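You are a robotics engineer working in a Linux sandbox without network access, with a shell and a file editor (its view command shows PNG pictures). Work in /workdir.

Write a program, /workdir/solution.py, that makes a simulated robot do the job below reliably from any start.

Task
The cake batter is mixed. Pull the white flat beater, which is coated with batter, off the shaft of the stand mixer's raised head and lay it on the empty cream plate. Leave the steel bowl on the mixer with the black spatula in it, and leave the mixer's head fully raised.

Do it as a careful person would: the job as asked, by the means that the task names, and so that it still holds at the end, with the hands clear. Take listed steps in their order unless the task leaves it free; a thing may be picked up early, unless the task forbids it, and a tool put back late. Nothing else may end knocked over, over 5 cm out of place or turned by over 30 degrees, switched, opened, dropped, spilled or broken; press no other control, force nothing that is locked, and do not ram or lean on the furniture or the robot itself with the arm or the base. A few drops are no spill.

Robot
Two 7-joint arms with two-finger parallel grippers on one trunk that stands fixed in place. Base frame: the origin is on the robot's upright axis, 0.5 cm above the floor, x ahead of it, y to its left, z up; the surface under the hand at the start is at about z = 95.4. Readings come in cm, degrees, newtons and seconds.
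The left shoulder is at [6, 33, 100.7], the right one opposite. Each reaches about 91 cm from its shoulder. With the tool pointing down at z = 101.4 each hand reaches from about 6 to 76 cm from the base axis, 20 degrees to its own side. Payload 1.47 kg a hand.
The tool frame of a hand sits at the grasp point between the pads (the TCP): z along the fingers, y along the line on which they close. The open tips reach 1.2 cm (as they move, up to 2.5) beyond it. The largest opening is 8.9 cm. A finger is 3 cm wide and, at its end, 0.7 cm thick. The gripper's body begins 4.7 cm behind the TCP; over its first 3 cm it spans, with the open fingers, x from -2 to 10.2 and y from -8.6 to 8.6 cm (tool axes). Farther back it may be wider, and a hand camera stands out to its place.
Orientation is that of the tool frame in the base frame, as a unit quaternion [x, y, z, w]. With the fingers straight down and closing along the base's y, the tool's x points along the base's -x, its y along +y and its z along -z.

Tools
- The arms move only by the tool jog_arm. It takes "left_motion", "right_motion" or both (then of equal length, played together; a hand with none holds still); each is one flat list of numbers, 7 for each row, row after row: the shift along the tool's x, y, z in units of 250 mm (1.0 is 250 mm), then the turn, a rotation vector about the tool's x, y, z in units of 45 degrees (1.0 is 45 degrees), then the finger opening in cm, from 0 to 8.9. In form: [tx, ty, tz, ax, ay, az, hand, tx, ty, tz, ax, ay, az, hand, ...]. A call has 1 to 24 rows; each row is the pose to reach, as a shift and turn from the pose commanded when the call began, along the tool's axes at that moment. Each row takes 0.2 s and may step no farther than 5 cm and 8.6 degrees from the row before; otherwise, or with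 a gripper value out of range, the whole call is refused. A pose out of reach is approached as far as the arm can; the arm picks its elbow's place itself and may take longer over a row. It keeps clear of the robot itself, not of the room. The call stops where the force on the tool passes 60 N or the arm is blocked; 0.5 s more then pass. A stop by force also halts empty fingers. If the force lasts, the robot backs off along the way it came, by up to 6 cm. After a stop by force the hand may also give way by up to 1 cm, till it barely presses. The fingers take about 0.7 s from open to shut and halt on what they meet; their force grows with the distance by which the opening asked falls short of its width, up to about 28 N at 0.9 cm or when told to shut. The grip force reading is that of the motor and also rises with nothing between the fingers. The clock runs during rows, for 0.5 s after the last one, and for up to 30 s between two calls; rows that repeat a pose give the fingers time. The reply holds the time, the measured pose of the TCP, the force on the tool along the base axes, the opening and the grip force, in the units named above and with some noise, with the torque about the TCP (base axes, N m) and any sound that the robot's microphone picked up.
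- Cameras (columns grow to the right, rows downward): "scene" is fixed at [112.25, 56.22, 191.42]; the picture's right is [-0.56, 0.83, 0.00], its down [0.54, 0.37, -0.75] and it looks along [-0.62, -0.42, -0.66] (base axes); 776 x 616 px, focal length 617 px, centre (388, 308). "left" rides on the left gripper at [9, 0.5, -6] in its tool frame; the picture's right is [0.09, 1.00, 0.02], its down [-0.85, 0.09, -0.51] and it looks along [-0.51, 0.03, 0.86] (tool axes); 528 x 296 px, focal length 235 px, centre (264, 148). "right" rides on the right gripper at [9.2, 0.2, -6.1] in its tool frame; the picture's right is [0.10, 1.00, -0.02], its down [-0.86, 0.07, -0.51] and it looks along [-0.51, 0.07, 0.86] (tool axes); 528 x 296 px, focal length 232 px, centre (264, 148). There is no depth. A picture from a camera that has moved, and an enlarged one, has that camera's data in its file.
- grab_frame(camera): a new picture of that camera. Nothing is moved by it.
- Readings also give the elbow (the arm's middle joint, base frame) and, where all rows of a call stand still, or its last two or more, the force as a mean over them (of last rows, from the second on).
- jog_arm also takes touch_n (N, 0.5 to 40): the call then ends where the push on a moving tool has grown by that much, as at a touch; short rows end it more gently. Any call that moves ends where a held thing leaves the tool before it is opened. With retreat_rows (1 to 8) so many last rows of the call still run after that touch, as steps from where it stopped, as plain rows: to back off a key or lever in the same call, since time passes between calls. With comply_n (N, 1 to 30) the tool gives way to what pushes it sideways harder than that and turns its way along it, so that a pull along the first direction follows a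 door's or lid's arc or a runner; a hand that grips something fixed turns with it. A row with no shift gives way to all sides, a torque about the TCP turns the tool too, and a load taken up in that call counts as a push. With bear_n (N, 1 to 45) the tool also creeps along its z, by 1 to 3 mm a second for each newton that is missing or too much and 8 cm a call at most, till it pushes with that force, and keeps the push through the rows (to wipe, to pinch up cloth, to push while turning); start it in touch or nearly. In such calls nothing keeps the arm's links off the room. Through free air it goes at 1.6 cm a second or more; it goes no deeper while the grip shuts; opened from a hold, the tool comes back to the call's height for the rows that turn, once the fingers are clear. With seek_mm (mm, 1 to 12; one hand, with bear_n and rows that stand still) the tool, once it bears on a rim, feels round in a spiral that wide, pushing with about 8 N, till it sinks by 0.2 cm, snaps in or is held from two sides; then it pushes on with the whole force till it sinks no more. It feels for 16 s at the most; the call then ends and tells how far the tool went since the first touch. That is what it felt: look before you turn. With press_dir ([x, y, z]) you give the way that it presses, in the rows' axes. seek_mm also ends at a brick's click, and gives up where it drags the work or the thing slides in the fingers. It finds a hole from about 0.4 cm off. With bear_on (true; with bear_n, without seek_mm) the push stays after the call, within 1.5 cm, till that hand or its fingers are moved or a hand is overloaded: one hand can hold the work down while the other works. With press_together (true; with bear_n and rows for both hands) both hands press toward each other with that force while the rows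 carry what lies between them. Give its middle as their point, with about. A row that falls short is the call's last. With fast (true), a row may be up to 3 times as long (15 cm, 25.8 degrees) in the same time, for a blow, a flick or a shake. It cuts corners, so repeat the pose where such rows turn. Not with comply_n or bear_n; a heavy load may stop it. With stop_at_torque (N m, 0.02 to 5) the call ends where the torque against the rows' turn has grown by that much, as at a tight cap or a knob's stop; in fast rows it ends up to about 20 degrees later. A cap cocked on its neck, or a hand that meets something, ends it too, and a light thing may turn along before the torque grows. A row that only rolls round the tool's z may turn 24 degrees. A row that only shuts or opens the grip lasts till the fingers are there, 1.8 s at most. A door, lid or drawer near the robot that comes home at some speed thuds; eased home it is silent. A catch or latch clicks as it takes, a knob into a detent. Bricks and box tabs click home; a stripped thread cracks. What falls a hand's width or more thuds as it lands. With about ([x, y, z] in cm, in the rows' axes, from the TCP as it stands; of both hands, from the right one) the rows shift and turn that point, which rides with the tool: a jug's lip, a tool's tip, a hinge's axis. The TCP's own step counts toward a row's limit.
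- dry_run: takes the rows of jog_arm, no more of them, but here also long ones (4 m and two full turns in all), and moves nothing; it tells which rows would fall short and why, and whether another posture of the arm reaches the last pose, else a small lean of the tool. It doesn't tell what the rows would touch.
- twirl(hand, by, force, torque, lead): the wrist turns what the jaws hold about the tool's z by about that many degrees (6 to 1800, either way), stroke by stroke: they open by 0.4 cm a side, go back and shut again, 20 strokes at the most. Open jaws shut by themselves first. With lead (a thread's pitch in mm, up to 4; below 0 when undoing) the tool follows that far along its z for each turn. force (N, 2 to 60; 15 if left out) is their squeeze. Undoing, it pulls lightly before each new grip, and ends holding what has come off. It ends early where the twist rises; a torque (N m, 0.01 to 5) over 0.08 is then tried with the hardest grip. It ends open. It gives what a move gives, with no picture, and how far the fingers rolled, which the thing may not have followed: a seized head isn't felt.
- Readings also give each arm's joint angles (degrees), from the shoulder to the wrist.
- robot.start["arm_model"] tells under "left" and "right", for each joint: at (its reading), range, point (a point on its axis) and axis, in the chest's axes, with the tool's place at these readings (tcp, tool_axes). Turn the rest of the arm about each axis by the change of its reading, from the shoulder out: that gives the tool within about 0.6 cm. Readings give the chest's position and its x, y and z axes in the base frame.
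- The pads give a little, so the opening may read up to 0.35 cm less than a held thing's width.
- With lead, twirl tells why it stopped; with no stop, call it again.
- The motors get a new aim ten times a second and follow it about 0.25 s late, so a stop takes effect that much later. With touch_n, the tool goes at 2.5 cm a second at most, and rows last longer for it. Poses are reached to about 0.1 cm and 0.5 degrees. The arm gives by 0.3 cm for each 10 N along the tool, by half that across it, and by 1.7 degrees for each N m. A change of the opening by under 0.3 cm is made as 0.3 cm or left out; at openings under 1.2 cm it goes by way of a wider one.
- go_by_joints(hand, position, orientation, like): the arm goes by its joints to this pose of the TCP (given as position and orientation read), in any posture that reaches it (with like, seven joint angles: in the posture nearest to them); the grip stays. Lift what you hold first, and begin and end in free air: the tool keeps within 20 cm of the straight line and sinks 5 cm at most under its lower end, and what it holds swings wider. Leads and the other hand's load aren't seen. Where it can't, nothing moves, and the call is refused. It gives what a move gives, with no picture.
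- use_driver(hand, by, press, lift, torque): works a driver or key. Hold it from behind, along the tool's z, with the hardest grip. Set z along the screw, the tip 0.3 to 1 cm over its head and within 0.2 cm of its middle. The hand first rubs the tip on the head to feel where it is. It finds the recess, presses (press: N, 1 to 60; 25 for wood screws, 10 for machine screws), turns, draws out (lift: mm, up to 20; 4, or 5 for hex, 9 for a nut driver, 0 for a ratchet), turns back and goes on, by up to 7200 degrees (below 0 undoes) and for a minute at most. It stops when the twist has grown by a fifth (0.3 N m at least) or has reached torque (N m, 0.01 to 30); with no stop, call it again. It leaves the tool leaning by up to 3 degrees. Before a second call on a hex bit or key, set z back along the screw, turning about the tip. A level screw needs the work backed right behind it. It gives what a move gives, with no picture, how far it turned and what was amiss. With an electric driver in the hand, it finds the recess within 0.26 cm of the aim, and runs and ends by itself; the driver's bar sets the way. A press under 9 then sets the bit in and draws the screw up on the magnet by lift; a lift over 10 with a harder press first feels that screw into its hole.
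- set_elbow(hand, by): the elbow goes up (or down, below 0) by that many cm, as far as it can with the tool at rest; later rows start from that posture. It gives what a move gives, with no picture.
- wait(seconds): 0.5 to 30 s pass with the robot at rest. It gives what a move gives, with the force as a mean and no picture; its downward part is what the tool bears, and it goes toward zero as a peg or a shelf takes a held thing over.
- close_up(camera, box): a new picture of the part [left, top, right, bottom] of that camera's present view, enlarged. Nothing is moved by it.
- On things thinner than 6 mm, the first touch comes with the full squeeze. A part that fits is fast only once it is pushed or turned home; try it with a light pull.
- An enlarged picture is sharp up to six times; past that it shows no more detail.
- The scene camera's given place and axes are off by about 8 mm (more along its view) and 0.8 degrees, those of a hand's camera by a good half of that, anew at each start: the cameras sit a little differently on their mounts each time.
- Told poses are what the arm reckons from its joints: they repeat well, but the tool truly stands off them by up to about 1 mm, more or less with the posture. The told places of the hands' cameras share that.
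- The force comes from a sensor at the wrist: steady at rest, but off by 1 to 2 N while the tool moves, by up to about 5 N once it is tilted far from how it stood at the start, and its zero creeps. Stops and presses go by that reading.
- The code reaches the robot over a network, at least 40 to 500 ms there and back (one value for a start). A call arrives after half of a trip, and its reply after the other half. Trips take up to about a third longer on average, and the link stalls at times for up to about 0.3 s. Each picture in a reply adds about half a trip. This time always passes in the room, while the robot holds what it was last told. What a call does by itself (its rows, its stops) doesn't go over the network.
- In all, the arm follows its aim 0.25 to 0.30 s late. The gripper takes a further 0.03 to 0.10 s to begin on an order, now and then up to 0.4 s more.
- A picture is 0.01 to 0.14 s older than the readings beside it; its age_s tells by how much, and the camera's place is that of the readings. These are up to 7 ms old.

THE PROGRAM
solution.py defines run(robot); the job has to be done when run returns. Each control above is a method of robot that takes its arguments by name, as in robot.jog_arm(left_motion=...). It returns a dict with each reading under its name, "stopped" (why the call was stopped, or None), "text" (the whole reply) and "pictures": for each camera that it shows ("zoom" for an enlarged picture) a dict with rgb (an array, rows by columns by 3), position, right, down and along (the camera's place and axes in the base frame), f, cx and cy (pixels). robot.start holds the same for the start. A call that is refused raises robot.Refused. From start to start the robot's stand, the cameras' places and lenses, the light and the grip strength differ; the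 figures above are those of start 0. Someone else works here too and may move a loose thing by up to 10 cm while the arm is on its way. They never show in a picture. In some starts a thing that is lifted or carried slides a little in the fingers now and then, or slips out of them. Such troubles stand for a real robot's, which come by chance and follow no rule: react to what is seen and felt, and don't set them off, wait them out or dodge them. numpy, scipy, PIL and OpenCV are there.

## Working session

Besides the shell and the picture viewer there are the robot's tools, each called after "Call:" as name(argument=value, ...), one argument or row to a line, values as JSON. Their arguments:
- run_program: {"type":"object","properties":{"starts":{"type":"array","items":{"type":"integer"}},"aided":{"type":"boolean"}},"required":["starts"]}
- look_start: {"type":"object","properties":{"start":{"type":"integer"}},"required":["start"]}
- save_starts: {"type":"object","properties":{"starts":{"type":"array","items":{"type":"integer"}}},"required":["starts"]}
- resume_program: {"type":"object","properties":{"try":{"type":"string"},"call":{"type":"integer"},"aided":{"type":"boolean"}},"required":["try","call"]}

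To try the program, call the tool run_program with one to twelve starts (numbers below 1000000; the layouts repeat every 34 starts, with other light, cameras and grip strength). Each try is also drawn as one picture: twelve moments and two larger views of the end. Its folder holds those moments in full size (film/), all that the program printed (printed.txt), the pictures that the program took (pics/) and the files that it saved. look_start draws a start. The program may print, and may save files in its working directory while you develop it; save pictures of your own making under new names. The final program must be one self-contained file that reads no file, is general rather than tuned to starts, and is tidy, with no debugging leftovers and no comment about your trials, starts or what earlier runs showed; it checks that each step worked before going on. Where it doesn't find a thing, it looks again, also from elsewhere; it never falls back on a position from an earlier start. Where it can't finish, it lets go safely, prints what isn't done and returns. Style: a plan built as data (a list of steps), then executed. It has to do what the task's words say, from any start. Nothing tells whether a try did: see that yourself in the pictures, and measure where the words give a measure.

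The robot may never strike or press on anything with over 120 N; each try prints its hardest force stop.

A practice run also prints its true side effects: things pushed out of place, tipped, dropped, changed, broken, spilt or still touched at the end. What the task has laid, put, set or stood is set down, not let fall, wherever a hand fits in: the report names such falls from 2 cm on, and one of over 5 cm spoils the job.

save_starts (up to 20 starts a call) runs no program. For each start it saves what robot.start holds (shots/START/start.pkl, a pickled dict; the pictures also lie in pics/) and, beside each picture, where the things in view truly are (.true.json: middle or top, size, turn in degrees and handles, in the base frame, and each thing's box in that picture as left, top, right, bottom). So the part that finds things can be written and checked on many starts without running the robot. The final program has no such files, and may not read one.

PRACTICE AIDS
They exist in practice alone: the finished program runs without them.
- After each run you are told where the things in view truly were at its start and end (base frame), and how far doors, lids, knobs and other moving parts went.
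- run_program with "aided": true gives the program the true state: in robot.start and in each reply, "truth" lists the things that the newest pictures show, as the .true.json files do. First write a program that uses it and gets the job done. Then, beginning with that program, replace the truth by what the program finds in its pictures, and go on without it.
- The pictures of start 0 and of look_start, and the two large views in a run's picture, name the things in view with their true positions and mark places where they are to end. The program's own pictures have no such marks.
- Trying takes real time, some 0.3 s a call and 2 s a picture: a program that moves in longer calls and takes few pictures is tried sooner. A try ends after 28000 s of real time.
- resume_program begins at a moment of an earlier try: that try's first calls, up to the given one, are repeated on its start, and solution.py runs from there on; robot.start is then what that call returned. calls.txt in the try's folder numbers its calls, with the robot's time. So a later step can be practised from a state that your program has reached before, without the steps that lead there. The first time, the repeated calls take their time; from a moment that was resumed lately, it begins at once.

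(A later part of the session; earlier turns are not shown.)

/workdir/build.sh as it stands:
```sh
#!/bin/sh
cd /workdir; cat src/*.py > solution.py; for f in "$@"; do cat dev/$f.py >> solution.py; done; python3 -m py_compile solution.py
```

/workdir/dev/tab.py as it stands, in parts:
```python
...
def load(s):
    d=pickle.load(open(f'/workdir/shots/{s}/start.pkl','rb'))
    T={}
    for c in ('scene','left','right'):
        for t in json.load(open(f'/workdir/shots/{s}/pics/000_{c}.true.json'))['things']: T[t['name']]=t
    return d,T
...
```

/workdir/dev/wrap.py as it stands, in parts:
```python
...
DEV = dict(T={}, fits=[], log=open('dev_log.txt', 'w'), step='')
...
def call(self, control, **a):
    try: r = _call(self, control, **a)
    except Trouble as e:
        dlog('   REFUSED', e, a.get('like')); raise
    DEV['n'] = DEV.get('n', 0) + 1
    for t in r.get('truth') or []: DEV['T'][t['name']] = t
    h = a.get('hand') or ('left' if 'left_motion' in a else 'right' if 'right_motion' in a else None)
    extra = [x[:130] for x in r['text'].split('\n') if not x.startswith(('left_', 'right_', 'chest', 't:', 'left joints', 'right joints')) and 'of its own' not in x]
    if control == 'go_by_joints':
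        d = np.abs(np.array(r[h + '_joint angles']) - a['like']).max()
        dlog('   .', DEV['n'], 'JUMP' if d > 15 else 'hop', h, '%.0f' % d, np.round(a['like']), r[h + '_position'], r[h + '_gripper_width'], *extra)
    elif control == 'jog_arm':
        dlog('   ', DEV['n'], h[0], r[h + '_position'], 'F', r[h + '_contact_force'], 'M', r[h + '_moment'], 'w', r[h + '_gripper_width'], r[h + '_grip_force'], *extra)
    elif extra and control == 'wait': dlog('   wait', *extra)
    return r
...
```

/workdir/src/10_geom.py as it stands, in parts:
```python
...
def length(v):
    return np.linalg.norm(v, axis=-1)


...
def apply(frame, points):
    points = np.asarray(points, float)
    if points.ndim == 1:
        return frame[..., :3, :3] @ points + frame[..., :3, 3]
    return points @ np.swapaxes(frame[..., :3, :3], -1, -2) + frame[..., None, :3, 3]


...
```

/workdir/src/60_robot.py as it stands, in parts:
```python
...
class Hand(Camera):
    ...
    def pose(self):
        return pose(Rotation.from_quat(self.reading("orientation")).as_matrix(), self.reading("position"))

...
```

View /workdir/runs/012_start0/film.png

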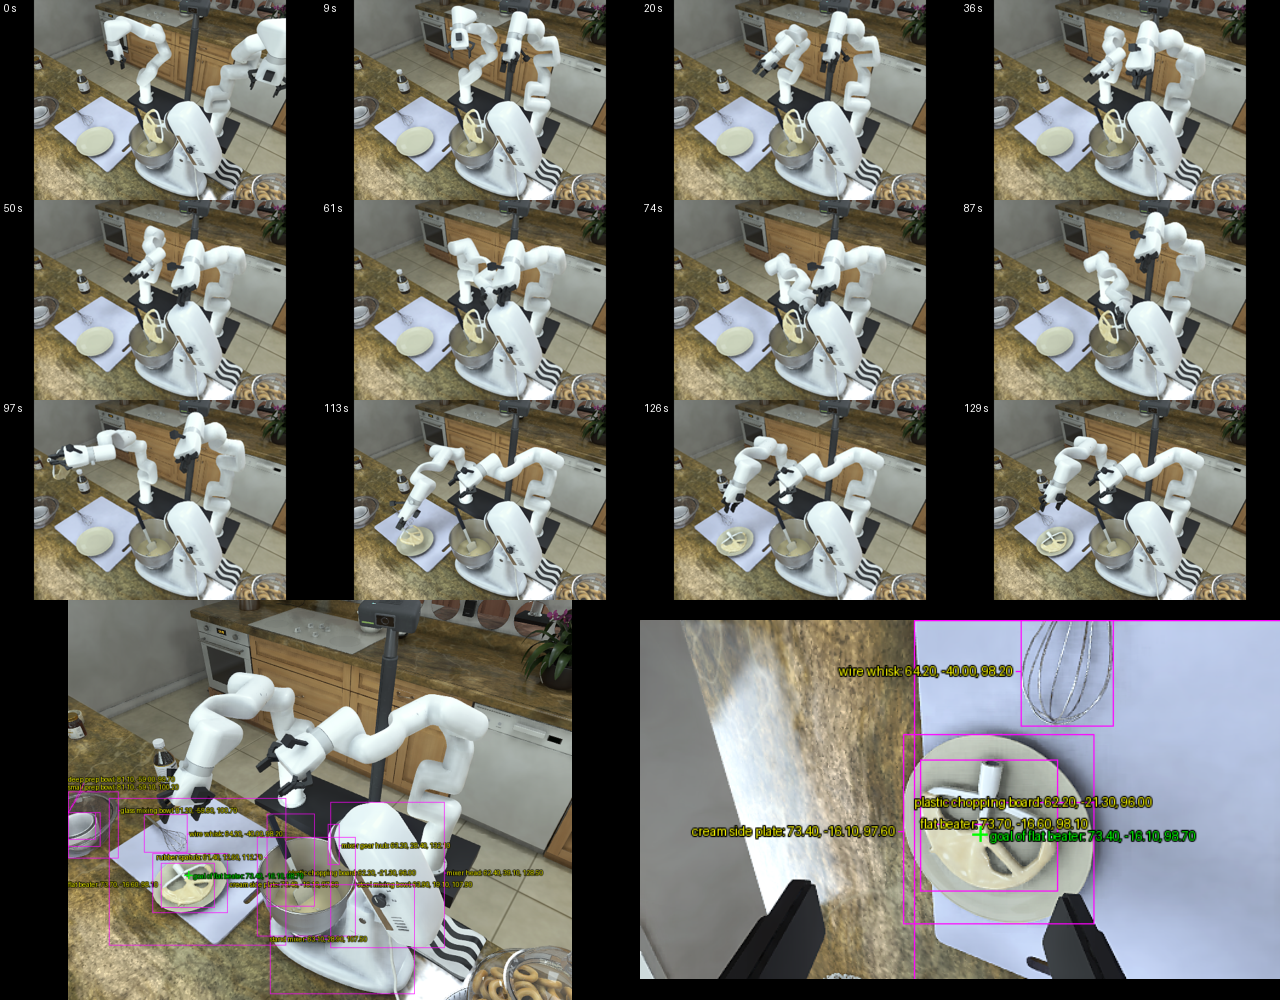

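Call:
run_program(
  starts=[1,3,4,5,6,7],
  aided=true,
)

```text
start 1: the program ran to its end; ended at 156 s after 96 calls; force stops 0; side effects: beater is still touched; picture: runs/013_start1/film.png
truly, at the start (base frame, cm): flat beater middle [63.4, 14.0, 130.0], turned 58.0 degrees; cream side plate middle [75.9, -21.7, 101.8], turned -106.0 degrees; striped dish cloth middle [43.9, 44.5, 99.7], its own corners [[51.8, 37.1, 99.5], [51.8, 37.8, 99.7], [51.5, 37.8, 99.9], [51.0, 37.3, 100.1]], 26% lying open; mixer head middle [60.1, 32.9, 133.4], turned to 57.0 degrees (shut 0.0, open 57.0); ring biscuit middle [53.2, 57.7, 117.9], turned 57.0 degrees; ring biscuit middle [49.9, 60.7, 118.6], turned 19.0 degrees; ring biscuit middle [54.1, 57.0, 114.0], turned -113.0 degrees; ring biscuit middle [57.6, 54.5, 117.3], turned -143.0 degrees; ring biscuit middle [49.4, 61.3, 114.6], turned -138.0 degrees; beater shaft middle [62.2, 21.0, 134.6], turned to 0.0 degrees (shut 0.0, open 360.0); mixer gear hub middle [62.0, 22.0, 137.2], turned to 0.0 degrees (shut 0.0, open 360.0); stand mixer middle [61.8, 22.5, 111.9], turned 100.0 degrees; ring biscuit middle [55.4, 58.3, 116.6], turned 122.0 degrees; ring biscuit middle [51.4, 62.2, 116.5], turned 79.0 degrees; ring biscuit middle [57.9, 57.3, 118.1], turned 94.0 degrees; ring biscuit middle [55.0, 59.8, 114.9], turned 131.0 degrees
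truly, at the end (base frame, cm): flat beater middle [76.8, -22.2, 107.2], turned -30.0 degrees; cream side plate middle [76.1, -21.7, 101.8], turned -107.0 degrees; plastic chopping board middle [66.4, -28.8, 100.1], turned 93.0 degrees; wire whisk middle [66.1, -46.2, 102.6], turned 77.0 degrees; rubber spatula middle [61.9, 5.7, 117.2], turned -100.0 degrees; beater shaft middle [62.1, 21.0, 134.6], turned to 5.1 degrees (shut 0.0, open 360.0); mixer gear hub middle [62.0, 22.0, 137.2], turned to 2.1 degrees (shut 0.0, open 360.0); steel mixing bowl middle [63.7, 12.6, 112.3], turned 92.0 degrees; mixer head middle [60.0, 32.9, 133.4], turned to 57.0 degrees (shut 0.0, open 57.0); stand mixer middle [61.8, 22.5, 111.9], turned 100.0 degrees; mixer speed dial middle [67.4, 35.0, 135.2], turned to 0.0 degrees (shut 0.0, open 180.0); deep prep bowl middle [91.7, -69.1, 103.8], turned 87.0 degrees; vanilla bottle middle [61.1, -72.3, 109.1], turned 156.0 degrees
truly, parts that move: mixer head turns from 0 (shut) to 57 (open) degrees: 57 at the start, 57 to 57 on the way, 57 at the end; beater shaft turns from 0 (shut) to 360 (open) degrees: 0 at the start, 0 to 6 on the way, 5.1 at the end; mixer gear hub turns from 0 (shut) to 360 (open) degrees: 0 at the start, 0 to 2.5 on the way, 2.1 at the end; mixer speed dial turns from 0 (shut) to 180 (open) degrees: 0 at the start, 0 to 0 on the way, 0 at the end
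not done: lay the plate was not felt

start 3: the program ran to its end; ended at 131 s after 101 calls; force stops 0; side effects: mixer shaft was changed; beater is still touched; picture: runs/013_start3/film.png
truly, at the start (base frame, cm): flat beater middle [64.0, 19.9, 126.4], turned 57.0 degrees; cream side plate middle [73.2, -15.4, 98.8], turned 95.0 degrees; mixer head middle [61.1, 38.4, 129.7], turned to 57.0 degrees (shut 0.0, open 57.0); beater shaft middle [63.0, 26.7, 130.8], turned to 0.0 degrees (shut 0.0, open 360.0); mixer gear hub middle [62.8, 27.7, 133.4], turned to 0.0 degrees (shut 0.0, open 360.0); striped dish cloth middle [45.6, 50.1, 96.8], its own corners [[53.1, 42.7, 96.6], [53.2, 43.3, 96.8], [52.9, 43.4, 97.0], [52.4, 42.9, 97.2]], 26% lying open; stand mixer middle [62.6, 28.2, 108.7], turned 99.0 degrees; mixer speed dial middle [68.4, 40.3, 131.5], turned to 0.0 degrees (shut 0.0, open 180.0); rubber spatula middle [62.3, 11.8, 113.9], turned -102.0 degrees; ring biscuit middle [54.9, 62.7, 114.8], turned 55.0 degrees; steel mixing bowl middle [64.2, 18.5, 109.1], turned 91.0 degrees; wire whisk middle [63.0, -43.0, 99.5], turned 36.0 degrees; ring biscuit middle [59.2, 59.4, 114.2], turned -144.0 degrees; ring biscuit middle [55.8, 61.9, 110.9], turned -114.0 degrees; ring biscuit middle [51.3, 66.3, 111.5], turned -139.0 degrees; ring biscuit middle [57.1, 63.2, 113.4], turned 121.0 degrees
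truly, at the end (base frame, cm): flat beater middle [73.3, -16.3, 106.2], turned 36.0 degrees; cream side plate middle [73.2, -15.4, 98.8], turned 95.0 degrees; plastic chopping board middle [66.0, -22.0, 97.1], turned 92.0 degrees; rubber spatula middle [62.3, 11.9, 113.9], turned -102.0 degrees; wire whisk middle [63.0, -43.0, 99.5], turned 36.0 degrees; beater shaft middle [62.9, 26.7, 130.8], turned to 8.3 degrees (shut 0.0, open 360.0); mixer gear hub middle [62.8, 27.7, 133.4], turned to 3.4 degrees (shut 0.0, open 360.0); steel mixing bowl middle [64.2, 18.5, 109.1], turned 91.0 degrees; small prep bowl middle [78.7, -55.4, 101.3], turned 111.0 degrees; deep prep bowl middle [78.7, -55.3, 100.8], turned 111.0 degrees; glass mixing bowl middle [78.9, -55.9, 101.8], turned 111.0 degrees; mixer head middle [61.1, 38.4, 129.7], turned to 57.0 degrees (shut 0.0, open 57.0); stand mixer middle [62.6, 28.2, 108.7], turned 99.0 degrees
truly, parts that move: mixer head turns from 0 (shut) to 57 (open) degrees: 57 at the start, 57 to 57 on the way, 57 at the end; beater shaft turns from 0 (shut) to 360 (open) degrees: 0 at the start, 0 to 8.7 on the way, 8.3 at the end; mixer gear hub turns from 0 (shut) to 360 (open) degrees: 0 at the start, 0 to 3.6 on the way, 3.4 at the end; mixer speed dial turns from 0 (shut) to 180 (open) degrees: 0 at the start, 0 to 0 on the way, 0 at the end
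not done: lay the plate was not felt

start 4: the program ran to its end; ended at 167 s after 111 calls; force stops 0; side effects: none; picture: runs/013_start4/film.png
truly, at the start (base frame, cm): flat beater middle [53.5, 14.6, 114.6], turned 56.0 degrees; cream side plate middle [62.1, -18.8, 89.3], turned 131.0 degrees; glass jar lid middle [50.9, 60.8, 118.6], turned 90.0 degrees; ring biscuit middle [44.1, 57.3, 102.6], turned 17.0 degrees; ring biscuit middle [43.2, 61.3, 102.1], turned -4.0 degrees; ring biscuit middle [46.6, 54.8, 102.1], turned 54.0 degrees; mixer head middle [51.1, 31.5, 117.6], turned to 57.0 degrees (shut 0.0, open 57.0); ring biscuit middle [45.4, 58.4, 100.9], turned 77.0 degrees; ring biscuit middle [45.4, 63.7, 102.4], turned 94.0 degrees; ring biscuit middle [48.0, 58.7, 102.4], turned 86.0 degrees; ring biscuit middle [43.7, 57.7, 99.4], turned -140.0 degrees; ring biscuit middle [45.2, 62.3, 101.4], turned 141.0 degrees; ring biscuit middle [49.4, 59.5, 103.4], turned 112.0 degrees; ring biscuit middle [44.1, 65.4, 101.9], turned -124.0 degrees; ring biscuit middle [50.7, 55.7, 103.5], turned 86.0 degrees; ring biscuit middle [48.5, 55.2, 101.0], turned 120.0 degrees
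truly, at the end (base frame, cm): flat beater middle [62.2, -19.5, 89.8], turned 64.0 degrees; cream side plate middle [62.1, -18.9, 89.3], turned 131.0 degrees; plastic chopping board middle [54.7, -23.8, 87.8], turned 91.0 degrees; rubber spatula middle [51.9, 7.2, 103.1], turned -103.0 degrees; wire whisk middle [53.8, -39.7, 90.0], turned 75.0 degrees; beater shaft middle [52.6, 20.8, 118.6], turned to 2.6 degrees (shut 0.0, open 360.0); mixer gear hub middle [52.5, 21.7, 121.0], turned to 1.1 degrees (shut 0.0, open 360.0); steel mixing bowl middle [53.7, 13.3, 98.7], turned 90.0 degrees; glass mixing bowl middle [66.1, -55.4, 92.1], turned 80.0 degrees; small prep bowl middle [66.2, -54.9, 91.7], turned 80.0 degrees; deep prep bowl middle [66.2, -54.9, 91.2], turned 80.0 degrees; mixer head middle [51.1, 31.5, 117.6], turned to 57.0 degrees (shut 0.0, open 57.0); mixer speed dial middle [57.8, 33.2, 119.2], turned to 0.0 degrees (shut 0.0, open 180.0); stand mixer middle [52.3, 22.2, 98.4], turned 98.0 degrees; vanilla bottle cap middle [40.0, -60.8, 104.4], turned 165.0 degrees; vanilla bottle middle [40.0, -60.8, 96.0], turned 165.0 degrees
truly, parts that move: mixer head turns from 0 (shut) to 57 (open) degrees: 57 at the start, 57 to 57 on the way, 57 at the end; mixer speed dial turns from 0 (shut) to 180 (open) degrees: 0 at the start, 0 to 0 on the way, 0 at the end; mixer gear hub turns from 0 (shut) to 360 (open) degrees: 0 at the start, 0 to 1.1 on the way, 1.1 at the end; beater shaft turns from 0 (shut) to 360 (open) degrees: 0 at the start, -0.1 to 2.6 on the way, 2.6 at the end

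start 5: the program ran to its end; ended at 163 s after 104 calls; force stops 0; side effects: none; picture: runs/013_start5/film.png
truly, at the start (base frame, cm): flat beater middle [59.4, 6.0, 112.5], turned 49.0 degrees; cream side plate middle [62.7, -26.6, 88.0], turned 99.0 degrees; glass jar lid middle [61.8, 50.9, 120.6], turned 83.0 degrees; ring biscuit middle [53.9, 47.9, 103.0], turned 10.0 degrees; ring biscuit middle [53.4, 52.4, 102.3], turned -10.0 degrees; ring biscuit middle [54.9, 56.8, 102.2], turned -131.0 degrees; ring biscuit middle [56.1, 54.8, 102.7], turned 87.0 degrees; ring biscuit middle [53.5, 48.4, 99.4], turned -147.0 degrees; ring biscuit middle [56.3, 44.8, 102.4], turned 48.0 degrees; ring biscuit middle [55.4, 49.0, 101.1], turned 71.0 degrees; ring biscuit middle [55.7, 53.2, 101.6], turned 134.0 degrees; ring biscuit middle [58.3, 49.0, 102.7], turned 79.0 degrees; ring biscuit middle [54.1, 53.9, 98.7], turned 166.0 degrees; ring biscuit middle [60.0, 49.6, 103.8], turned 105.0 degrees; ring biscuit middle [58.4, 45.0, 101.2], turned 113.0 degrees; ring biscuit middle [60.9, 45.2, 103.9], turned 79.0 degrees
truly, at the end (base frame, cm): flat beater middle [62.9, -26.5, 88.2], turned 16.0 degrees; cream side plate middle [62.7, -26.6, 88.0], turned 99.0 degrees; plastic chopping board middle [56.1, -31.3, 86.5], turned 84.0 degrees; rubber spatula middle [56.9, -0.9, 101.4], turned -110.0 degrees; beater shaft middle [59.2, 12.1, 116.5], turned to 2.2 degrees (shut 0.0, open 360.0); mixer gear hub middle [59.2, 13.0, 118.8], turned to 0.9 degrees (shut 0.0, open 360.0); wire whisk middle [53.5, -46.2, 88.6], turned 68.0 degrees; steel mixing bowl middle [59.4, 4.7, 97.1], turned 83.0 degrees; mixer head middle [59.0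, 22.6, 115.5], turned to 57.0 degrees (shut 0.0, open 57.0); mixer speed dial middle [65.7, 23.5, 117.1], turned to 0.0 degrees (shut 0.0, open 180.0); stand mixer middle [59.1, 13.5, 96.8], turned 91.0 degrees; glass mixing bowl middle [73.8, -68.4, 90.7], turned 122.0 degrees
truly, parts that move: mixer head turns from 0 (shut) to 57 (open) degrees: 57 at the start, 57 to 57 on the way, 57 at the end; mixer gear hub turns from 0 (shut) to 360 (open) degrees: -0 at the start, -0.1 to 0.9 on the way, 0.9 at the end; mixer speed dial turns from 0 (shut) to 180 (open) degrees: 0 at the start, 0 to 0 on the way, 0 at the end; beater shaft turns from 0 (shut) to 360 (open) degrees: -0 at the start, -0.2 to 2.2 on the way, 2.2 at the end

start 6: the program ran to its end; ended at 154 s after 104 calls; force stops 0; side effects: none; picture: runs/013_start6/film.png
truly, at the start (base frame, cm): flat beater middle [57.1, 12.1, 115.8], turned 59.0 degrees; cream side plate middle [67.5, -19.3, 90.5], turned -169.0 degrees; glass jar lid middle [51.8, 58.2, 121.1], turned 93.0 degrees; ring biscuit middle [45.0, 54.1, 104.5], turned 20.0 degrees; ring biscuit middle [43.8, 58.2, 103.9], turned 0.0 degrees; ring biscuit middle [45.8, 60.8, 104.3], turned 97.0 degrees; ring biscuit middle [47.7, 51.6, 103.9], turned 58.0 degrees; ring biscuit middle [44.4, 62.5, 103.7], turned -121.0 degrees; ring biscuit middle [46.2, 55.3, 102.7], turned 81.0 degrees; ring biscuit middle [45.7, 59.4, 103.2], turned 144.0 degrees; ring biscuit middle [44.5, 54.5, 101.1], turned -136.0 degrees; ring biscuit middle [48.9, 55.8, 104.3], turned 89.0 degrees; ring biscuit middle [50.3, 56.7, 105.3], turned 115.0 degrees; ring biscuit middle [44.2, 59.7, 100.4], turned 176.0 degrees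; ring biscuit middle [51.9, 52.7, 105.4], turned 89.0 degrees; ring biscuit middle [49.6, 52.1, 102.8], turned 123.0 degrees
truly, at the end (base frame, cm): flat beater middle [67.9, -19.2, 90.8], turned 15.0 degrees; cream side plate middle [67.4, -19.3, 90.5], turned -171.0 degrees; plastic chopping board middle [60.5, -26.3, 89.0], turned 94.0 degrees; rubber spatula middle [55.9, 4.6, 104.3], turned -99.0 degrees; beater shaft middle [55.9, 18.2, 119.9], turned to 5.4 degrees (shut 0.0, open 360.0); mixer gear hub middle [55.7, 19.2, 122.2], turned to 2.3 degrees (shut 0.0, open 360.0); steel mixing bowl middle [57.4, 10.8, 99.9], turned 93.0 degrees; wire whisk middle [62.7, -44.7, 91.0], turned 95.0 degrees; mixer head middle [53.8, 28.9, 118.8], turned to 57.0 degrees (shut 0.0, open 57.0); mixer speed dial middle [60.4, 30.9, 120.5], turned to 0.0 degrees (shut 0.0, open 180.0); stand mixer middle [55.6, 19.6, 99.5], turned 101.0 degrees; glass mixing bowl middle [82.2, -58.2, 93.3], turned 103.0 degrees; vanilla bottle middle [57.3, -63.6, 96.9], turned -180.0 degrees
truly, parts that move: mixer head turns from 0 (shut) to 57 (open) degrees: 57 at the start, 57 to 57 on the way, 57 at the end; mixer speed dial turns from 0 (shut) to 180 (open) degrees: 0 at the start, 0 to 0 on the way, 0 at the end; mixer gear hub turns from 0 (shut) to 360 (open) degrees: 0 at the start, 0 to 2.3 on the way, 2.3 at the end; beater shaft turns from 0 (shut) to 360 (open) degrees: 0 at the start, 0 to 5.4 on the way, 5.4 at the end

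start 7: the program ran to its end; ended at 97 s after 74 calls; force stops 0; side effects: beater is still touched; picture: runs/013_start7/film.png
truly, at the start (base frame, cm): flat beater middle [65.7, 16.6, 128.7], turned 57.0 degrees; cream side plate middle [76.4, -18.6, 100.5], turned 136.0 degrees; mixer head middle [62.9, 35.4, 132.1], turned to 57.0 degrees (shut 0.0, open 57.0); striped dish cloth middle [47.1, 47.5, 98.5], its own corners [[54.8, 39.9, 98.3], [54.9, 40.6, 98.5], [54.6, 40.6, 98.7], [54.1, 40.1, 98.9]], 26% lying open; beater shaft middle [64.7, 23.5, 133.3], turned to -0.0 degrees (shut 0.0, open 360.0); mixer gear hub middle [64.5, 24.5, 135.9], turned to -0.0 degrees (shut 0.0, open 360.0); ring biscuit middle [56.7, 60.2, 117.0], turned 55.0 degrees; stand mixer middle [64.4, 25.0, 110.6], turned 98.0 degrees; ring biscuit middle [53.5, 63.4, 117.7], turned 18.0 degrees; ring biscuit middle [57.6, 59.5, 113.0], turned -114.0 degrees; ring biscuit middle [53.0, 63.9, 113.6], turned -140.0 degrees; mixer speed dial middle [70.3, 37.3, 133.9], turned to 0.0 degrees (shut 0.0, open 180.0); ring biscuit middle [55.1, 64.9, 115.5], turned 78.0 degrees; steel mixing bowl middle [65.9, 15.1, 111.0], turned 90.0 degrees; ring biscuit middle [58.6, 62.3, 113.9], turned 130.0 degrees; rubber spatula middle [63.9, 8.3, 116.0], turned -102.0 degrees
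truly, at the end (base frame, cm): flat beater middle [66.4, 12.3, 132.9], turned 58.0 degrees; cream side plate middle [76.4, -18.6, 100.5], turned 136.0 degrees; beater shaft middle [64.6, 23.5, 133.3], turned to 4.4 degrees (shut 0.0, open 360.0); mixer gear hub middle [64.5, 24.5, 135.9], turned to 1.8 degrees (shut 0.0, open 360.0); mixer head middle [62.9, 35.5, 132.1], turned to 57.0 degrees (shut 0.0, open 57.0); mixer speed dial middle [70.3, 37.3, 133.9], turned to 0.0 degrees (shut 0.0, open 180.0); rubber spatula middle [63.9, 8.3, 115.9], turned -102.0 degrees; steel mixing bowl middle [65.9, 15.2, 111.0], turned 90.0 degrees; stand mixer middle [64.4, 25.1, 110.6], turned 98.0 degrees; ring biscuit middle [61.1, 56.9, 116.4], turned -144.0 degrees
truly, parts that move: mixer head turns from 0 (shut) to 57 (open) degrees: 57 at the start, 57 to 57 on the way, 57 at the end; beater shaft turns from 0 (shut) to 360 (open) degrees: -0 at the start, -0.1 to 5.3 on the way, 4.4 at the end; mixer gear hub turns from 0 (shut) to 360 (open) degrees: -0 at the start, -0 to 2.2 on the way, 1.8 at the end; mixer speed dial turns from 0 (shut) to 180 (open) degrees: 0 at the start, 0 to 0 on the way, 0 at the end
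not done: carry it to the plate the plate is out of reach
```

```bash
cd /workdir && cat > dev/sum.sh <<'E'
#!/bin/sh
# usage: sum.sh 013
for d in /workdir/runs/$1*; do echo "== $d"; grep -E "FIT|TROUBLE|JUMP|heard|REFUSED|cpu .* \(|slid|leaves|left the" $d/dev_log.txt | grep -v "FIT calibrate" | uniq | cut -c1-${2:-170}; cat $d/printed.txt; done
E
chmod +x dev/sum.sh; dev/sum.sh 013
```

```text
== /workdir/runs/013_start1
  FIT find_mixer [0.51 0.53 0.61] [0.04 0.49 0.15] hd -0.6 s 1.020
  FIT measure_mixer [0.48 0.56 0.45] [-0.03  0.41  0.09] hd 2.9 s 0.999
  FIT spot_plate [0.91 0.98] [ 0.78  0.15 -0.41] s 1.029
  cpu 0.4 (18, 21, 1.3)
  FIT measure_seated [0.72] [-1.33  0.37  0.52] tilt -0.0 yaw 2.0
  FIT measure_seated [0.63 0.34] [-0.72  0.41  0.25] tilt -0.0 yaw 4.9
  cpu 2.0 (18, 21, 1.3)
    60 r [60.97, 17.42, 132.22] F [0.3, -0.5, -0.3] M [-0.09, 0.01, 0.02] w 2.05 28.1 heard: pop
  FIT measure_held [0.15 0.59] [ 0.51  0.06 -0.02] tilt -0.9 yaw 6.5
  FIT measure_held [0.19 0.58 0.26] [0.03 0.31 0.04] tilt -2.4 yaw 0.0
  FIT spot_plate [0.76 0.81] [ 0.63 -0.8  -1.01] s 1.033
  TROUBLE the plate was not felt
not done: lay the plate was not felt
== /workdir/runs/013_start3
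  FIT find_mixer [0.59 0.51 0.63] [ 0.43 -0.1  -0.1 ] hd -0.6 s 1.008
  FIT measure_mixer [0.56 0.55 0.56] [ 0.34 -0.03 -0.04] hd 1.1 s 1.016
  FIT spot_plate [0.92 0.96] [ 0.04 -0.27 -0.01] s 1.007
  cpu 0.3 (34, 27, 1.3)
  FIT measure_seated [0.78] [-0.86  0.28  0.62] tilt 0.0 yaw 0.5
  FIT measure_seated [0.74 0.39] [-0.57  0.38  0.49] tilt 0.0 yaw 1.8
  cpu 1.9 (34, 27, 1.3)
    66 r [61.89, 22.9, 129.09] F [1.1, 0.0, -0.1] M [0.12, 0.01, 0.11] w 2.01 27.9 heard: pop
  FIT measure_held [0.12 0.62] [ 0.22 -0.04 -0.11] tilt 1.1 yaw -3.5
  FIT measure_held [0.19 0.24 0.44] [ 3.1  -0.63 -1.2 ] tilt 12.5 yaw -22.6
  FIT spot_plate [0.76 0.64] [ 0.3  -0.08  0.45] s 1.005
  TROUBLE the plate was not felt
not done: lay the plate was not felt
== /workdir/runs/013_start4
  FIT find_mixer [0.51 0.47 0.54] [-0.25  0.22  0.21] hd -1.2 s 1.013
  FIT measure_mixer [0.55 0.48 0.54] [-0.41  0.16  0.36] hd 0.8 s 1.016
  FIT spot_plate [0.9  0.99] [ 0.26  0.22 -0.32] s 1.015
  cpu 0.5 (26, 21, 1.3)
  FIT measure_seated [0.87] [-0.94  0.28  0.51] tilt -0.0 yaw 0.0
  FIT measure_seated [0.85 0.4 ] [-0.84  0.38  0.43] tilt -0.0 yaw 0.3
  cpu 2.0 (26, 21, 1.3)
    61 r [51.0, 17.82, 116.71] F [-0.1, 0.0, 0.5] M [0.11, 0.1, -0.15] w 1.8 27.8 heard: pop
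  FIT measure_held [0.19 0.52] [ 0.29 -0.31 -0.44] tilt 0.2 yaw -34.3
   . 74 JUMP right 24 [  52.    0.  -17.  103. -137.   45.   73.] [64.0, -3.24, 133.49] 1.8
  FIT measure_held [0.11 0.63 0.39] [-0.4  -0.28 -0.76] tilt -1.4 yaw -3.7
  FIT spot_plate [0.69 0.71] [ 0.21 -0.05 -0.34] s 1.015
  FIT check [0.78 0.62 0.63] [-0.44  0.15 -0.01] tilt -2.5 yaw -0.4
== /workdir/runs/013_start5
   . 6 JUMP left 40 [-80. -61.  15.  97.  60. 118. 142.] [34.67, 22.72, 134.44] 8.87
  FIT find_mixer [0.56 0.46 0.59] [-0.12  0.19  0.06] hd -0.4 s 1.015
  FIT measure_mixer [0.58 0.48 0.63] [0.06 0.01 0.08] hd 0.2 s 1.028
  FIT spot_plate [0.87 0.99] [ 0.1  -0.24 -0.21] s 1.008
  cpu 0.4 (26, 21, 1.3)
  FIT measure_seated [0.83] [-0.67  0.28  0.31] tilt -0.0 yaw 0.3
  FIT measure_seated [0.81 0.38] [-0.46  0.3   0.26] tilt -0.0 yaw 1.3
  cpu 1.8 (26, 21, 1.3)
    64 r [57.82, 9.05, 114.38] F [0.1, 0.0, -0.4] M [0.12, -0.01, 0.01] w 1.76 27.6 heard: pop
  FIT measure_held [0.1  0.63] [ 0.7  -0.16  0.24] tilt -0.7 yaw -1.8
  FIT measure_held [0.09 0.51 0.32] [-0.31  0.42 -0.21] tilt -2.6 yaw -1.5
  FIT spot_plate [0.73 0.53] [ 0.5  -0.62 -0.54] s 1.025
  FIT check [0.82 0.71 0.68] [-0.7   0.22 -0.11] tilt -0.6 yaw -0.2
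== /workdir/runs/013_start6
  FIT find_mixer [0.56 0.48 0.68] [ 0.66 -0.16  0.06] hd -0.6 s 1.023
  FIT measure_mixer [0.55 0.5  0.64] [ 0.51 -0.13  0.18] hd -0.7 s 1.029
  FIT spot_plate [0.92 0.99] [ 0.83 -0.38 -0.25] s 1.020
  cpu 0.4 (26, 21, 1.3)
  FIT measure_seated [0.85] [-0.64  0.03  0.13] tilt 0.0 yaw 0.5
  FIT measure_seated [0.84 0.41] [-0.53  0.11  0.15] tilt 0.0 yaw 0.6
  cpu 1.9 (26, 21, 1.3)
    60 r [55.15, 14.83, 117.67] F [0.0, 0.1, 0.4] M [0.06, 0.09, 0.02] w 1.8 27.8 heard: pop
  FIT measure_held [0.07 0.73] [ 2.71 -1.85 -1.27] tilt -2.7 yaw -4.0
  FIT measure_held [0.1  0.58 0.49] [ 0.15  0.14 -0.11] tilt 2.6 yaw 1.2
  FIT spot_plate [0.74 0.79] [ 0.59 -0.79 -1.47] s 1.032
  FIT check [0.8  0.7  0.67] [-0.56  0.04  0.04] tilt -1.0 yaw -0.6
== /workdir/runs/013_start7
  FIT find_mixer [0.59 0.47 0.52] [-0.15  0.26  0.43] hd -0.6 s 0.999
  FIT measure_mixer [0.49 0.52 0.49] [0.13 0.3  0.54] hd -0.8 s 1.006
  FIT spot_plate [0.89 0.95] [-0.52 -0.15  1.08] s 0.991
  cpu 0.4 (18, 21, 1.3)
  FIT measure_seated [0.78] [-1.15  0.34  0.48] tilt -0.0 yaw -0.5
  FIT measure_seated [0.76 0.32] [-0.96  0.43  0.4 ] tilt -0.0 yaw -0.1
  cpu 2.0 (18, 21, 1.3)
    63 r [62.74, 20.56, 131.19] F [-4.3, -1.8, 0.6] M [0.21, -0.05, 0.2] w 2.04 27.8 heard: pop
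  FIT measure_held [0.13 0.43] [-0.14  0.63 -0.56] tilt 2.4 yaw 26.6
  TROUBLE the plate is out of reach
not done: carry it to the plate the plate is out of reach
```

```bash
cd /workdir && for s in 1 3; do sed -n '/STEP grip the/,$p' runs/013_start$s/dev_log.txt | grep -v " hop left" | cut -c1-150; done; python3 - <<'E'
import pickle
f=pickle.load(open('/workdir/runs/013_start3/fits.pkl','rb'))
T=f[-1]['T']
print(T['beater shaft']); print(T['flat beater'])
E
```

```text
STEP grip the beater's sleeve t 54.6
   . 39 hop right 4 [  73.  -18.  -41.   74.  -26.   98. -106.] [48.49, -26.66, 132.82] 8.88
   . 40 hop right 4 [ 73. -16. -37.  80. -43.  91. -80.] [52.37, -27.02, 133.62] 8.88
   . 41 hop right 4 [ 72. -15. -33.  86. -60.  83. -53.] [55.39, -25.37, 135.73] 8.88
   . 42 hop right 6 [ 71. -13. -29.  92. -76.  76. -26.] [57.29, -20.89, 138.23] 8.88
   . 43 hop right 6 [ 71. -11. -26.  98. -93.  68.   0.] [57.72, -13.88, 139.68] 8.88
   . 44 hop right 6 [  70.  -10.  -22.  103. -109.   61.   27.] [56.38, -5.07, 139.05] 8.88
   . 45 hop right 4 [  69.   -8.  -18.  109. -126.   53.   54.] [53.23, 4.13, 135.41] 8.88
   . 46 hop right 2 [  68.   -7.  -14.  115. -142.   46.   80.] [48.24, 12.38, 128.68] 8.88
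  FIT calibrate [0.92 0.84 0.85 0.87] [ 0.35  0.12 -0.84]
  FIT measure_seated [0.72] [-1.33  0.37  0.52] tilt -0.0 yaw 2.0
    51 r [55.33, 16.73, 131.5] F [-0.1, -0.1, -0.3] M [-0.16, -0.05, -0.06] w 4.48 0.1
  FIT measure_seated [0.63 0.34] [-0.72  0.41  0.25] tilt -0.0 yaw 4.9
    54 r [60.35, 18.79, 133.16] F [0.0, -0.4, -0.5] M [-0.17, -0.07, 0.0] w 4.48 0.0
    56 r [60.37, 18.82, 133.16] F [1.5, -1.4, -0.3] M [-0.12, 0.0, -0.06] w 2.05 28.1
  cpu 2.0 (18, 21, 1.3)
STEP pull the beater off t 84.2
    57 r [60.37, 18.8, 133.15] F [5.0, 6.0, 2.8] M [-0.09, -0.05, 0.02] w 2.05 27.6
    58 r [60.38, 18.78, 133.14] F [4.1, 9.3, 5.0] M [-0.11, -0.1, 0.1] w 2.05 28.2
    59 r [60.36, 18.61, 133.03] F [1.4, 10.1, 6.3] M [-0.12, -0.1, 0.17] w 2.05 27.8
    60 r [60.97, 17.42, 132.22] F [0.3, -0.5, -0.3] M [-0.09, 0.01, 0.02] w 2.05 28.1 heard: pop
    61 r [61.02, 17.05, 132.01] F [0.1, -0.4, -0.1] M [-0.11, 0.04, -0.02] w 2.05 28.1
    62 r [61.17, 16.67, 131.7] F [0.2, -0.3, -0.2] M [-0.09, 0.03, -0.01] w 2.05 28.0
    63 r [61.14, 16.44, 131.58] F [-0.2, -0.4, -0.3] M [-0.09, 0.02, -0.03] w 2.05 28.2
  cpu 0.0 
STEP let go of the head t 97.3
    64 l [58.72, 24.51, 148.76] F [-1.7, -5.0, 3.6] M [-0.02, -0.04, 0.02] w 0.0 22.3
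    65 l [57.53, 22.18, 152.22] F [-0.6, -0.7, 0.1] M [0.02, 0.01, 0.08] w 0.0 22.8
    66 l [48.16, 19.17, 153.41] F [0.8, -0.1, -0.2] M [0.01, 0.01, 0.06] w 0.0 22.8
  cpu 0.0 
STEP lift the beater clear t 102.5
    67 r [61.63, 14.55, 137.55] F [-0.3, -0.5, -2.7] M [-0.07, 0.0, -0.03] w 2.05 28.3
  FIT measure_held [0.15 0.59] [ 0.51  0.06 -0.02] tilt -0.9 yaw 6.5
  cpu 2.1 
STEP carry it to the plate t 106.0
   . 71 hop right 3 [  46.   15.  -12.   66. -109.   27.   78.] [64.81, 5.33, 146.09] 2.05
   . 72 hop right 4 [ 38.  13.  -8.  61. -80.  34.  75.] [66.67, -4.74, 150.52] 2.05
   . 73 hop right 4 [ 31.  11.  -5.  56. -51.  42.  73.] [66.55, -12.22, 151.63] 2.05
   . 74 hop right 3 [ 23.   9.  -2.  51. -21.  50.  70.] [64.53, -15.19, 152.04] 2.05
   . 75 hop right 1 [ 16.  28. -11.  62. -11.  55.  76.] [78.51, -27.17, 115.96] 2.05
  cpu 0.2 
STEP watch t 117.9
    76 l [48.15, 19.18, 153.51] F [0.1, -0.7, -0.2] M [0.02, -0.02, 0.11] w 8.88 0.0
  cpu 0.5 
STEP line up t 128.8
  FIT measure_held [0.19 0.58 0.26] [0.03 0.31 0.04] tilt -2.4 yaw 0.0
  FIT spot_plate [0.76 0.81] [ 0.63 -0.8  -1.01] s 1.033
   . 89 hop right 1 [17. 24. -9. 59.  8. 58. 75.] [75.97, -18.89, 122.78] 2.05
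   . 90 hop right 1 [18. 21. -8. 55. 28. 60. 73.] [71.46, -10.65, 131.53] 2.05
   . 91 hop right 8 [19. 17. -6. 51. 48. 63. 72.] [64.43, -3.88, 142.4] 2.05
   . 92 hop right 6 [21. 13. -5. 47. 67. 65. 71.] [54.82, 0.23, 153.77] 2.05
   . 93 hop right 5 [ 13.  14. -11.  63.  59.  63.  76.] [68.2, -12.38, 137.86] 2.05
   . 94 hop right 3 [  6.  15. -17.  78.  51.  60.  82.] [72.88, -29.16, 120.97] 2.05
  cpu 4.4 
STEP lay t 145.8
    95 r [72.72, -29.03, 114.38] F [0.2, -0.2, -2.3] M [-0.2, 0.06, 0.0] w 2.05 27.5
    96 r [72.65, -29.01, 108.77] F [-0.2, -0.2, -2.3] M [-0.19, 0.03, -0.02] w 2.05 27.8
  TROUBLE the plate was not felt
  cpu 0.0 
STEP grip the beater's sleeve t 50.3
   . 44 hop right 1 [  72.  -21.  -58.   54.   17.   97. -129.] [44.41, -29.35, 147.41] 8.87
   . 45 hop right 2 [  73.  -16.  -55.   61.   18.   80. -122.] [49.82, -21.38, 148.17] 8.87
   . 46 hop right 4 [  75.  -12.  -51.   69.   19.   63. -115.] [53.9, -13.55, 147.88] 8.87
   . 47 hop right 6 [  76.   -8.  -48.   76.   20.   45. -108.] [56.62, -6.16, 146.32] 8.87
   . 48 hop right 7 [  78.   -4.  -44.   83.   21.   28. -101.] [57.97, 0.47, 143.86] 8.87
   . 49 hop right 7 [ 79.  -0. -41.  90.  22.  10. -94.] [58.02, 6.15, 140.45] 8.87
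   . 50 hop right 6 [ 81.   4. -38.  98.  23.  -7. -87.] [56.75, 10.55, 136.26] 8.87
   . 51 hop right 4 [ 82.   8. -34. 105.  24. -25. -80.] [54.2, 13.62, 131.88] 8.87
   . 52 hop right 2 [ 83.  12. -31. 112.  25. -42. -73.] [50.56, 15.24, 127.36] 8.87
  FIT calibrate [0.87 0.88 0.85 0.89] [ 0.33  0.01 -0.11]
  FIT measure_seated [0.78] [-0.86  0.28  0.62] tilt 0.0 yaw 0.5
    57 r [57.01, 21.18, 129.13] F [0.6, 0.1, 0.2] M [0.0, -0.01, 0.05] w 4.49 0.0
  FIT measure_seated [0.74 0.39] [-0.57  0.38  0.49] tilt 0.0 yaw 1.8
    60 r [61.3, 24.38, 130.03] F [1.0, 0.1, -0.3] M [0.04, -0.07, 0.08] w 4.49 0.1
    62 r [61.4, 24.33, 130.1] F [2.1, -1.2, 1.5] M [0.15, -0.05, 0.05] w 2.01 28.0
  cpu 1.9 (34, 27, 1.3)
STEP pull the beater off t 73.2
    63 r [61.4, 24.32, 130.08] F [6.4, 6.3, 5.8] M [0.19, -0.12, 0.1] w 2.01 27.5
    64 r [61.38, 24.24, 130.02] F [6.0, 10.3, 8.1] M [0.23, -0.18, 0.16] w 2.01 27.8
    65 r [61.44, 23.55, 129.56] F [-1.7, 1.4, 3.5] M [0.22, -0.11, 0.14] w 2.01 27.8
    66 r [61.89, 22.9, 129.09] F [1.1, 0.0, -0.1] M [0.12, 0.01, 0.11] w 2.01 27.9 heard: pop
    67 r [61.96, 22.54, 128.84] F [1.0, 0.2, 0.0] M [0.12, 0.02, 0.08] w 2.01 28.1
    68 r [62.01, 22.08, 128.62] F [0.9, 0.2, -0.1] M [0.13, 0.01, 0.07] w 2.01 27.7
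    69 r [62.04, 21.95, 128.46] F [0.8, 0.2, 0.0] M [0.11, 0.03, 0.06] w 2.01 28.0
  cpu 0.0 
STEP let go of the head t 84.7
    70 l [60.9, 30.09, 145.19] F [-3.1, -3.0, 3.8] M [-0.19, -0.24, -0.58] w 0.0 23.0
    71 l [59.8, 27.91, 148.87] F [-2.4, 2.6, -0.6] M [-0.11, -0.2, -0.5] w 0.0 22.6
    72 l [51.1, 24.12, 152.26] F [-2.6, 2.3, -0.6] M [-0.09, -0.21, -0.45] w 0.0 22.8
  cpu 0.0 
STEP lift the beater clear t 89.4
    73 r [62.39, 20.0, 134.49] F [1.0, 0.1, -2.4] M [0.14, -0.01, 0.08] w 2.01 28.6
  FIT measure_held [0.12 0.62] [ 0.22 -0.04 -0.11] tilt 1.1 yaw -3.5
  cpu 2.4 
STEP carry it to the plate t 93.5
   . 77 hop right 1 [ 43.  22. -22.  75.  23.  -1. -61.] [74.56, -2.63, 136.51] 2.01
   . 78 hop right 1 [ 25.  12. -21.  76.  29.  17. -62.] [76.38, -24.91, 138.14] 1.96
   . 79 hop right 1 [ 24.  15. -20.  78.  33.  21. -46.] [77.92, -23.38, 131.52] 1.96
   . 80 hop right 2 [ 23.  18. -18.  80.  37.  25. -30.] [78.85, -21.72, 124.84] 1.96
   . 81 hop right 0 [ 22.  20. -17.  81.  41.  29. -14.] [78.96, -20.11, 118.39] 1.96
   . 82 hop right 1 [ 21.  23. -15.  83.  44.  33.   2.] [78.49, -18.57, 112.06] 1.96
  cpu 0.3 
STEP watch t 103.4
    83 l [51.18, 24.09, 152.23] F [-2.4, 2.8, -0.5] M [-0.12, -0.18, -0.51] w 8.87 0.0
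  cpu 0.5 
STEP line up t 111.6
  FIT measure_held [0.19 0.24 0.44] [ 3.1  -0.63 -1.2 ] tilt 12.5 yaw -22.6
  FIT spot_plate [0.76 0.64] [ 0.3  -0.08  0.45] s 1.005
   . 96 hop right 2 [ 25.  21. -20.  86.  62.  31.  -1.] [78.09, -18.26, 114.16] 1.96
   . 97 hop right 3 [ 28.  19. -23.  89.  78.  28.  -5.] [77.62, -18.84, 115.92] 1.96
   . 98 hop right 3 [ 31.  16. -26.  92.  94.  26.  -8.] [77.07, -20.12, 117.2] 1.96
   . 99 hop right 1 [ 34.  14. -29.  96. 111.  23. -11.] [76.36, -21.91, 117.86] 1.96
  cpu 4.7 
STEP lay t 121.8
    100 r [76.31, -21.9, 110.74] F [0.9, 0.1, -2.1] M [-0.11, -0.04, 0.05] w 1.96 28.6
    101 r [76.28, -21.88, 105.38] F [1.0, 0.5, -1.7] M [-0.14, 0.0, 0.03] w 1.96 27.7
  TROUBLE the plate was not felt
  cpu 0.0 
{'name': 'beater shaft', 'centre': [62.9, 26.7, 130.8], 'moves': 'turns', 'axis': [0.13, -0.83, -0.54], 'pivot': [62.9, 26.2, 130.5], 'now': 8.3, 'shut_open': [0.0, 360.0]}
{'name': 'flat beater', 'centre': [73.5, -15.6, 109.1], 'size': [14.3, 2.0, 15.0], 'yaw': 71.0, 'tilt': 102, 'foot_top_z': [106.2, 112.1]}
```

```bash
cd /workdir && python3 - <<'E'
from PIL import Image
ims=[Image.open(f'runs/013_start{s}/film.png').crop((0,600,1280,1000)) for s in (1,3)]
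M=Image.new('RGB',(1280,800))
for k,i in enumerate(ims): M.paste(i,(0,400*k))
M.save('/tmp/a.png')
E
```

```text
(no output)
```

View /tmp/a.png

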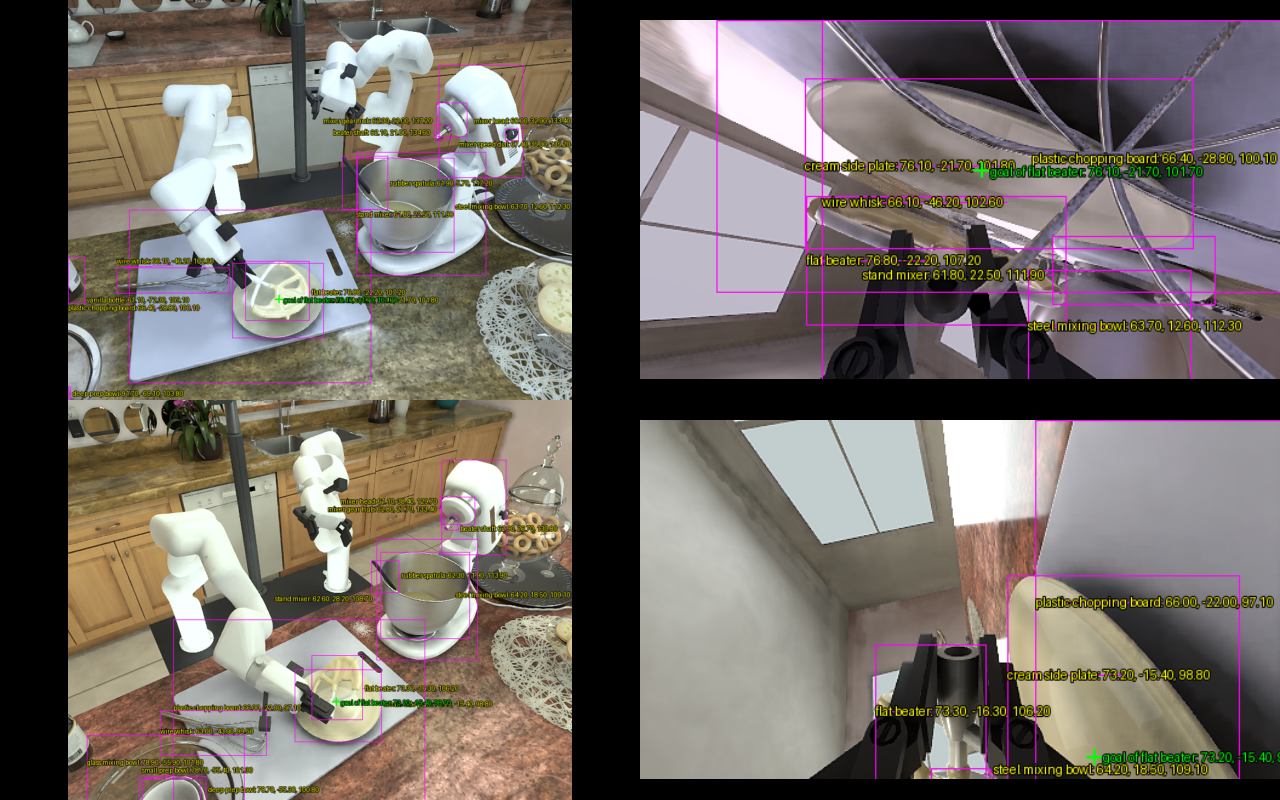

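```bash
cd /workdir && python3 - <<'E'
p='dev/wrap.py'; s=open(p).read()
s=s.replace("""    if control == 'go_by_joints':
""","""    now = {t['name']: t for t in r.get('truth') or []}
    job = DEV.get('job')
    if job is not None and h == job.taker.name and 'flat beater' in now:
        P = job.taker.pose; c = apply(np.linalg.inv(P), now['flat beater']['centre'])
        if length(c) < 12: extra = ['IN', c.round(1), 'g', (-P[2, :3]).round(1)] + extra
    for nm in ('beater shaft', 'mixer head'):
        if nm in now and now[nm]['now'] != DEV.get(nm): DEV[nm] = now[nm]['now']; extra = [nm.split()[1].upper(), DEV[nm]] + extra
    if control == 'go_by_joints':
""")
s=s.replace("extra = [x[:130] for","extra = [x[:60] for")
open(p,'w').write(s)
E
./build.sh wrap
cat > /tmp/d2.py <<'E'
exec(open('/workdir/dev/env.py').read())
for d in sorted(glob.glob('/workdir/runs/01[23]*')):
    for f in pickle.load(open(d+'/fits.pkl','rb')):
        if f['who']=='measure_held':
            r=f['readings']; P=pose(Rotation.from_quat(r['right_orientation']).as_matrix(),r['right_position'])
            H=np.linalg.inv(P)@f['result'][0]
            print(d[-7:],apply(np.linalg.inv(P),f['T']['flat beater']['centre']),'fit up',H[:3,1],'n',H[:3,0],'g',-P[2,:3])
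E
python3 /tmp/d2.py
```

```text
_start0 [-5.77 -0.41 -1.04] fit up [ 0.9  -0.    0.44] n [-0.38  0.47  0.79] g [-0.48 -0.84 -0.25]
_start0 [-7.27  0.01  2.23] fit up [1.   0.03 0.01] n [-0.02  0.3   0.95] g [-0.46  0.47  0.75]
_start1 [-6.44 -0.06 -0.35] fit up [ 0.93 -0.01  0.37] n [-0.35  0.26  0.9 ] g [-0.48 -0.83 -0.29]
_start1 [-4.1   0.03  7.05] fit up [ 0.59  0.02 -0.8 ] n [0.73 0.41 0.55] g [-0.41  0.45  0.8 ]
_start3 [-6.21 -0.21 -1.1 ] fit up [0.87 0.02 0.48] n [-0.39  0.62  0.68] g [-0.54 -0.83 -0.14]
_start3 [-6.55  0.16 -0.26] fit up [ 0.91 -0.29  0.3 ] n [0.29 0.96 0.02] g [-0.47  0.62  0.63]
_start4 [-6.04 -0.05 -0.1 ] fit up [0.93 0.   0.37] n [-0.16  0.9   0.4 ] g [-0.51 -0.84 -0.2 ]
_start4 [-6.02 -0.02  0.04] fit up [0.94 0.06 0.34] n [-0.33  0.47  0.82] g [-0.31  0.79  0.53]
_start5 [-5.88 -0.03 -0.36] fit up [ 0.95 -0.01  0.32] n [-0.29  0.41  0.87] g [-0.52 -0.84 -0.18]
_start5 [-6.    0.01 -0.15] fit up [0.94 0.03 0.33] n [-0.32  0.33  0.89] g [-0.29  0.41  0.87]
_start6 [-5.93 -0.01 -0.41] fit up [ 0.97 -0.05  0.24] n [-0.2   0.45  0.87] g [-0.52 -0.84 -0.18]
_start6 [-5.81 -0.05 -0.46] fit up [ 0.95 -0.04  0.31] n [-0.27  0.37  0.89] g [-0.2   0.46  0.87]
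_start7 [-6.43 -0.06 -0.12] fit up [0.97 0.08 0.23] n [-0.23  0.02  0.97] g [-0.47 -0.83 -0.3 ]
```

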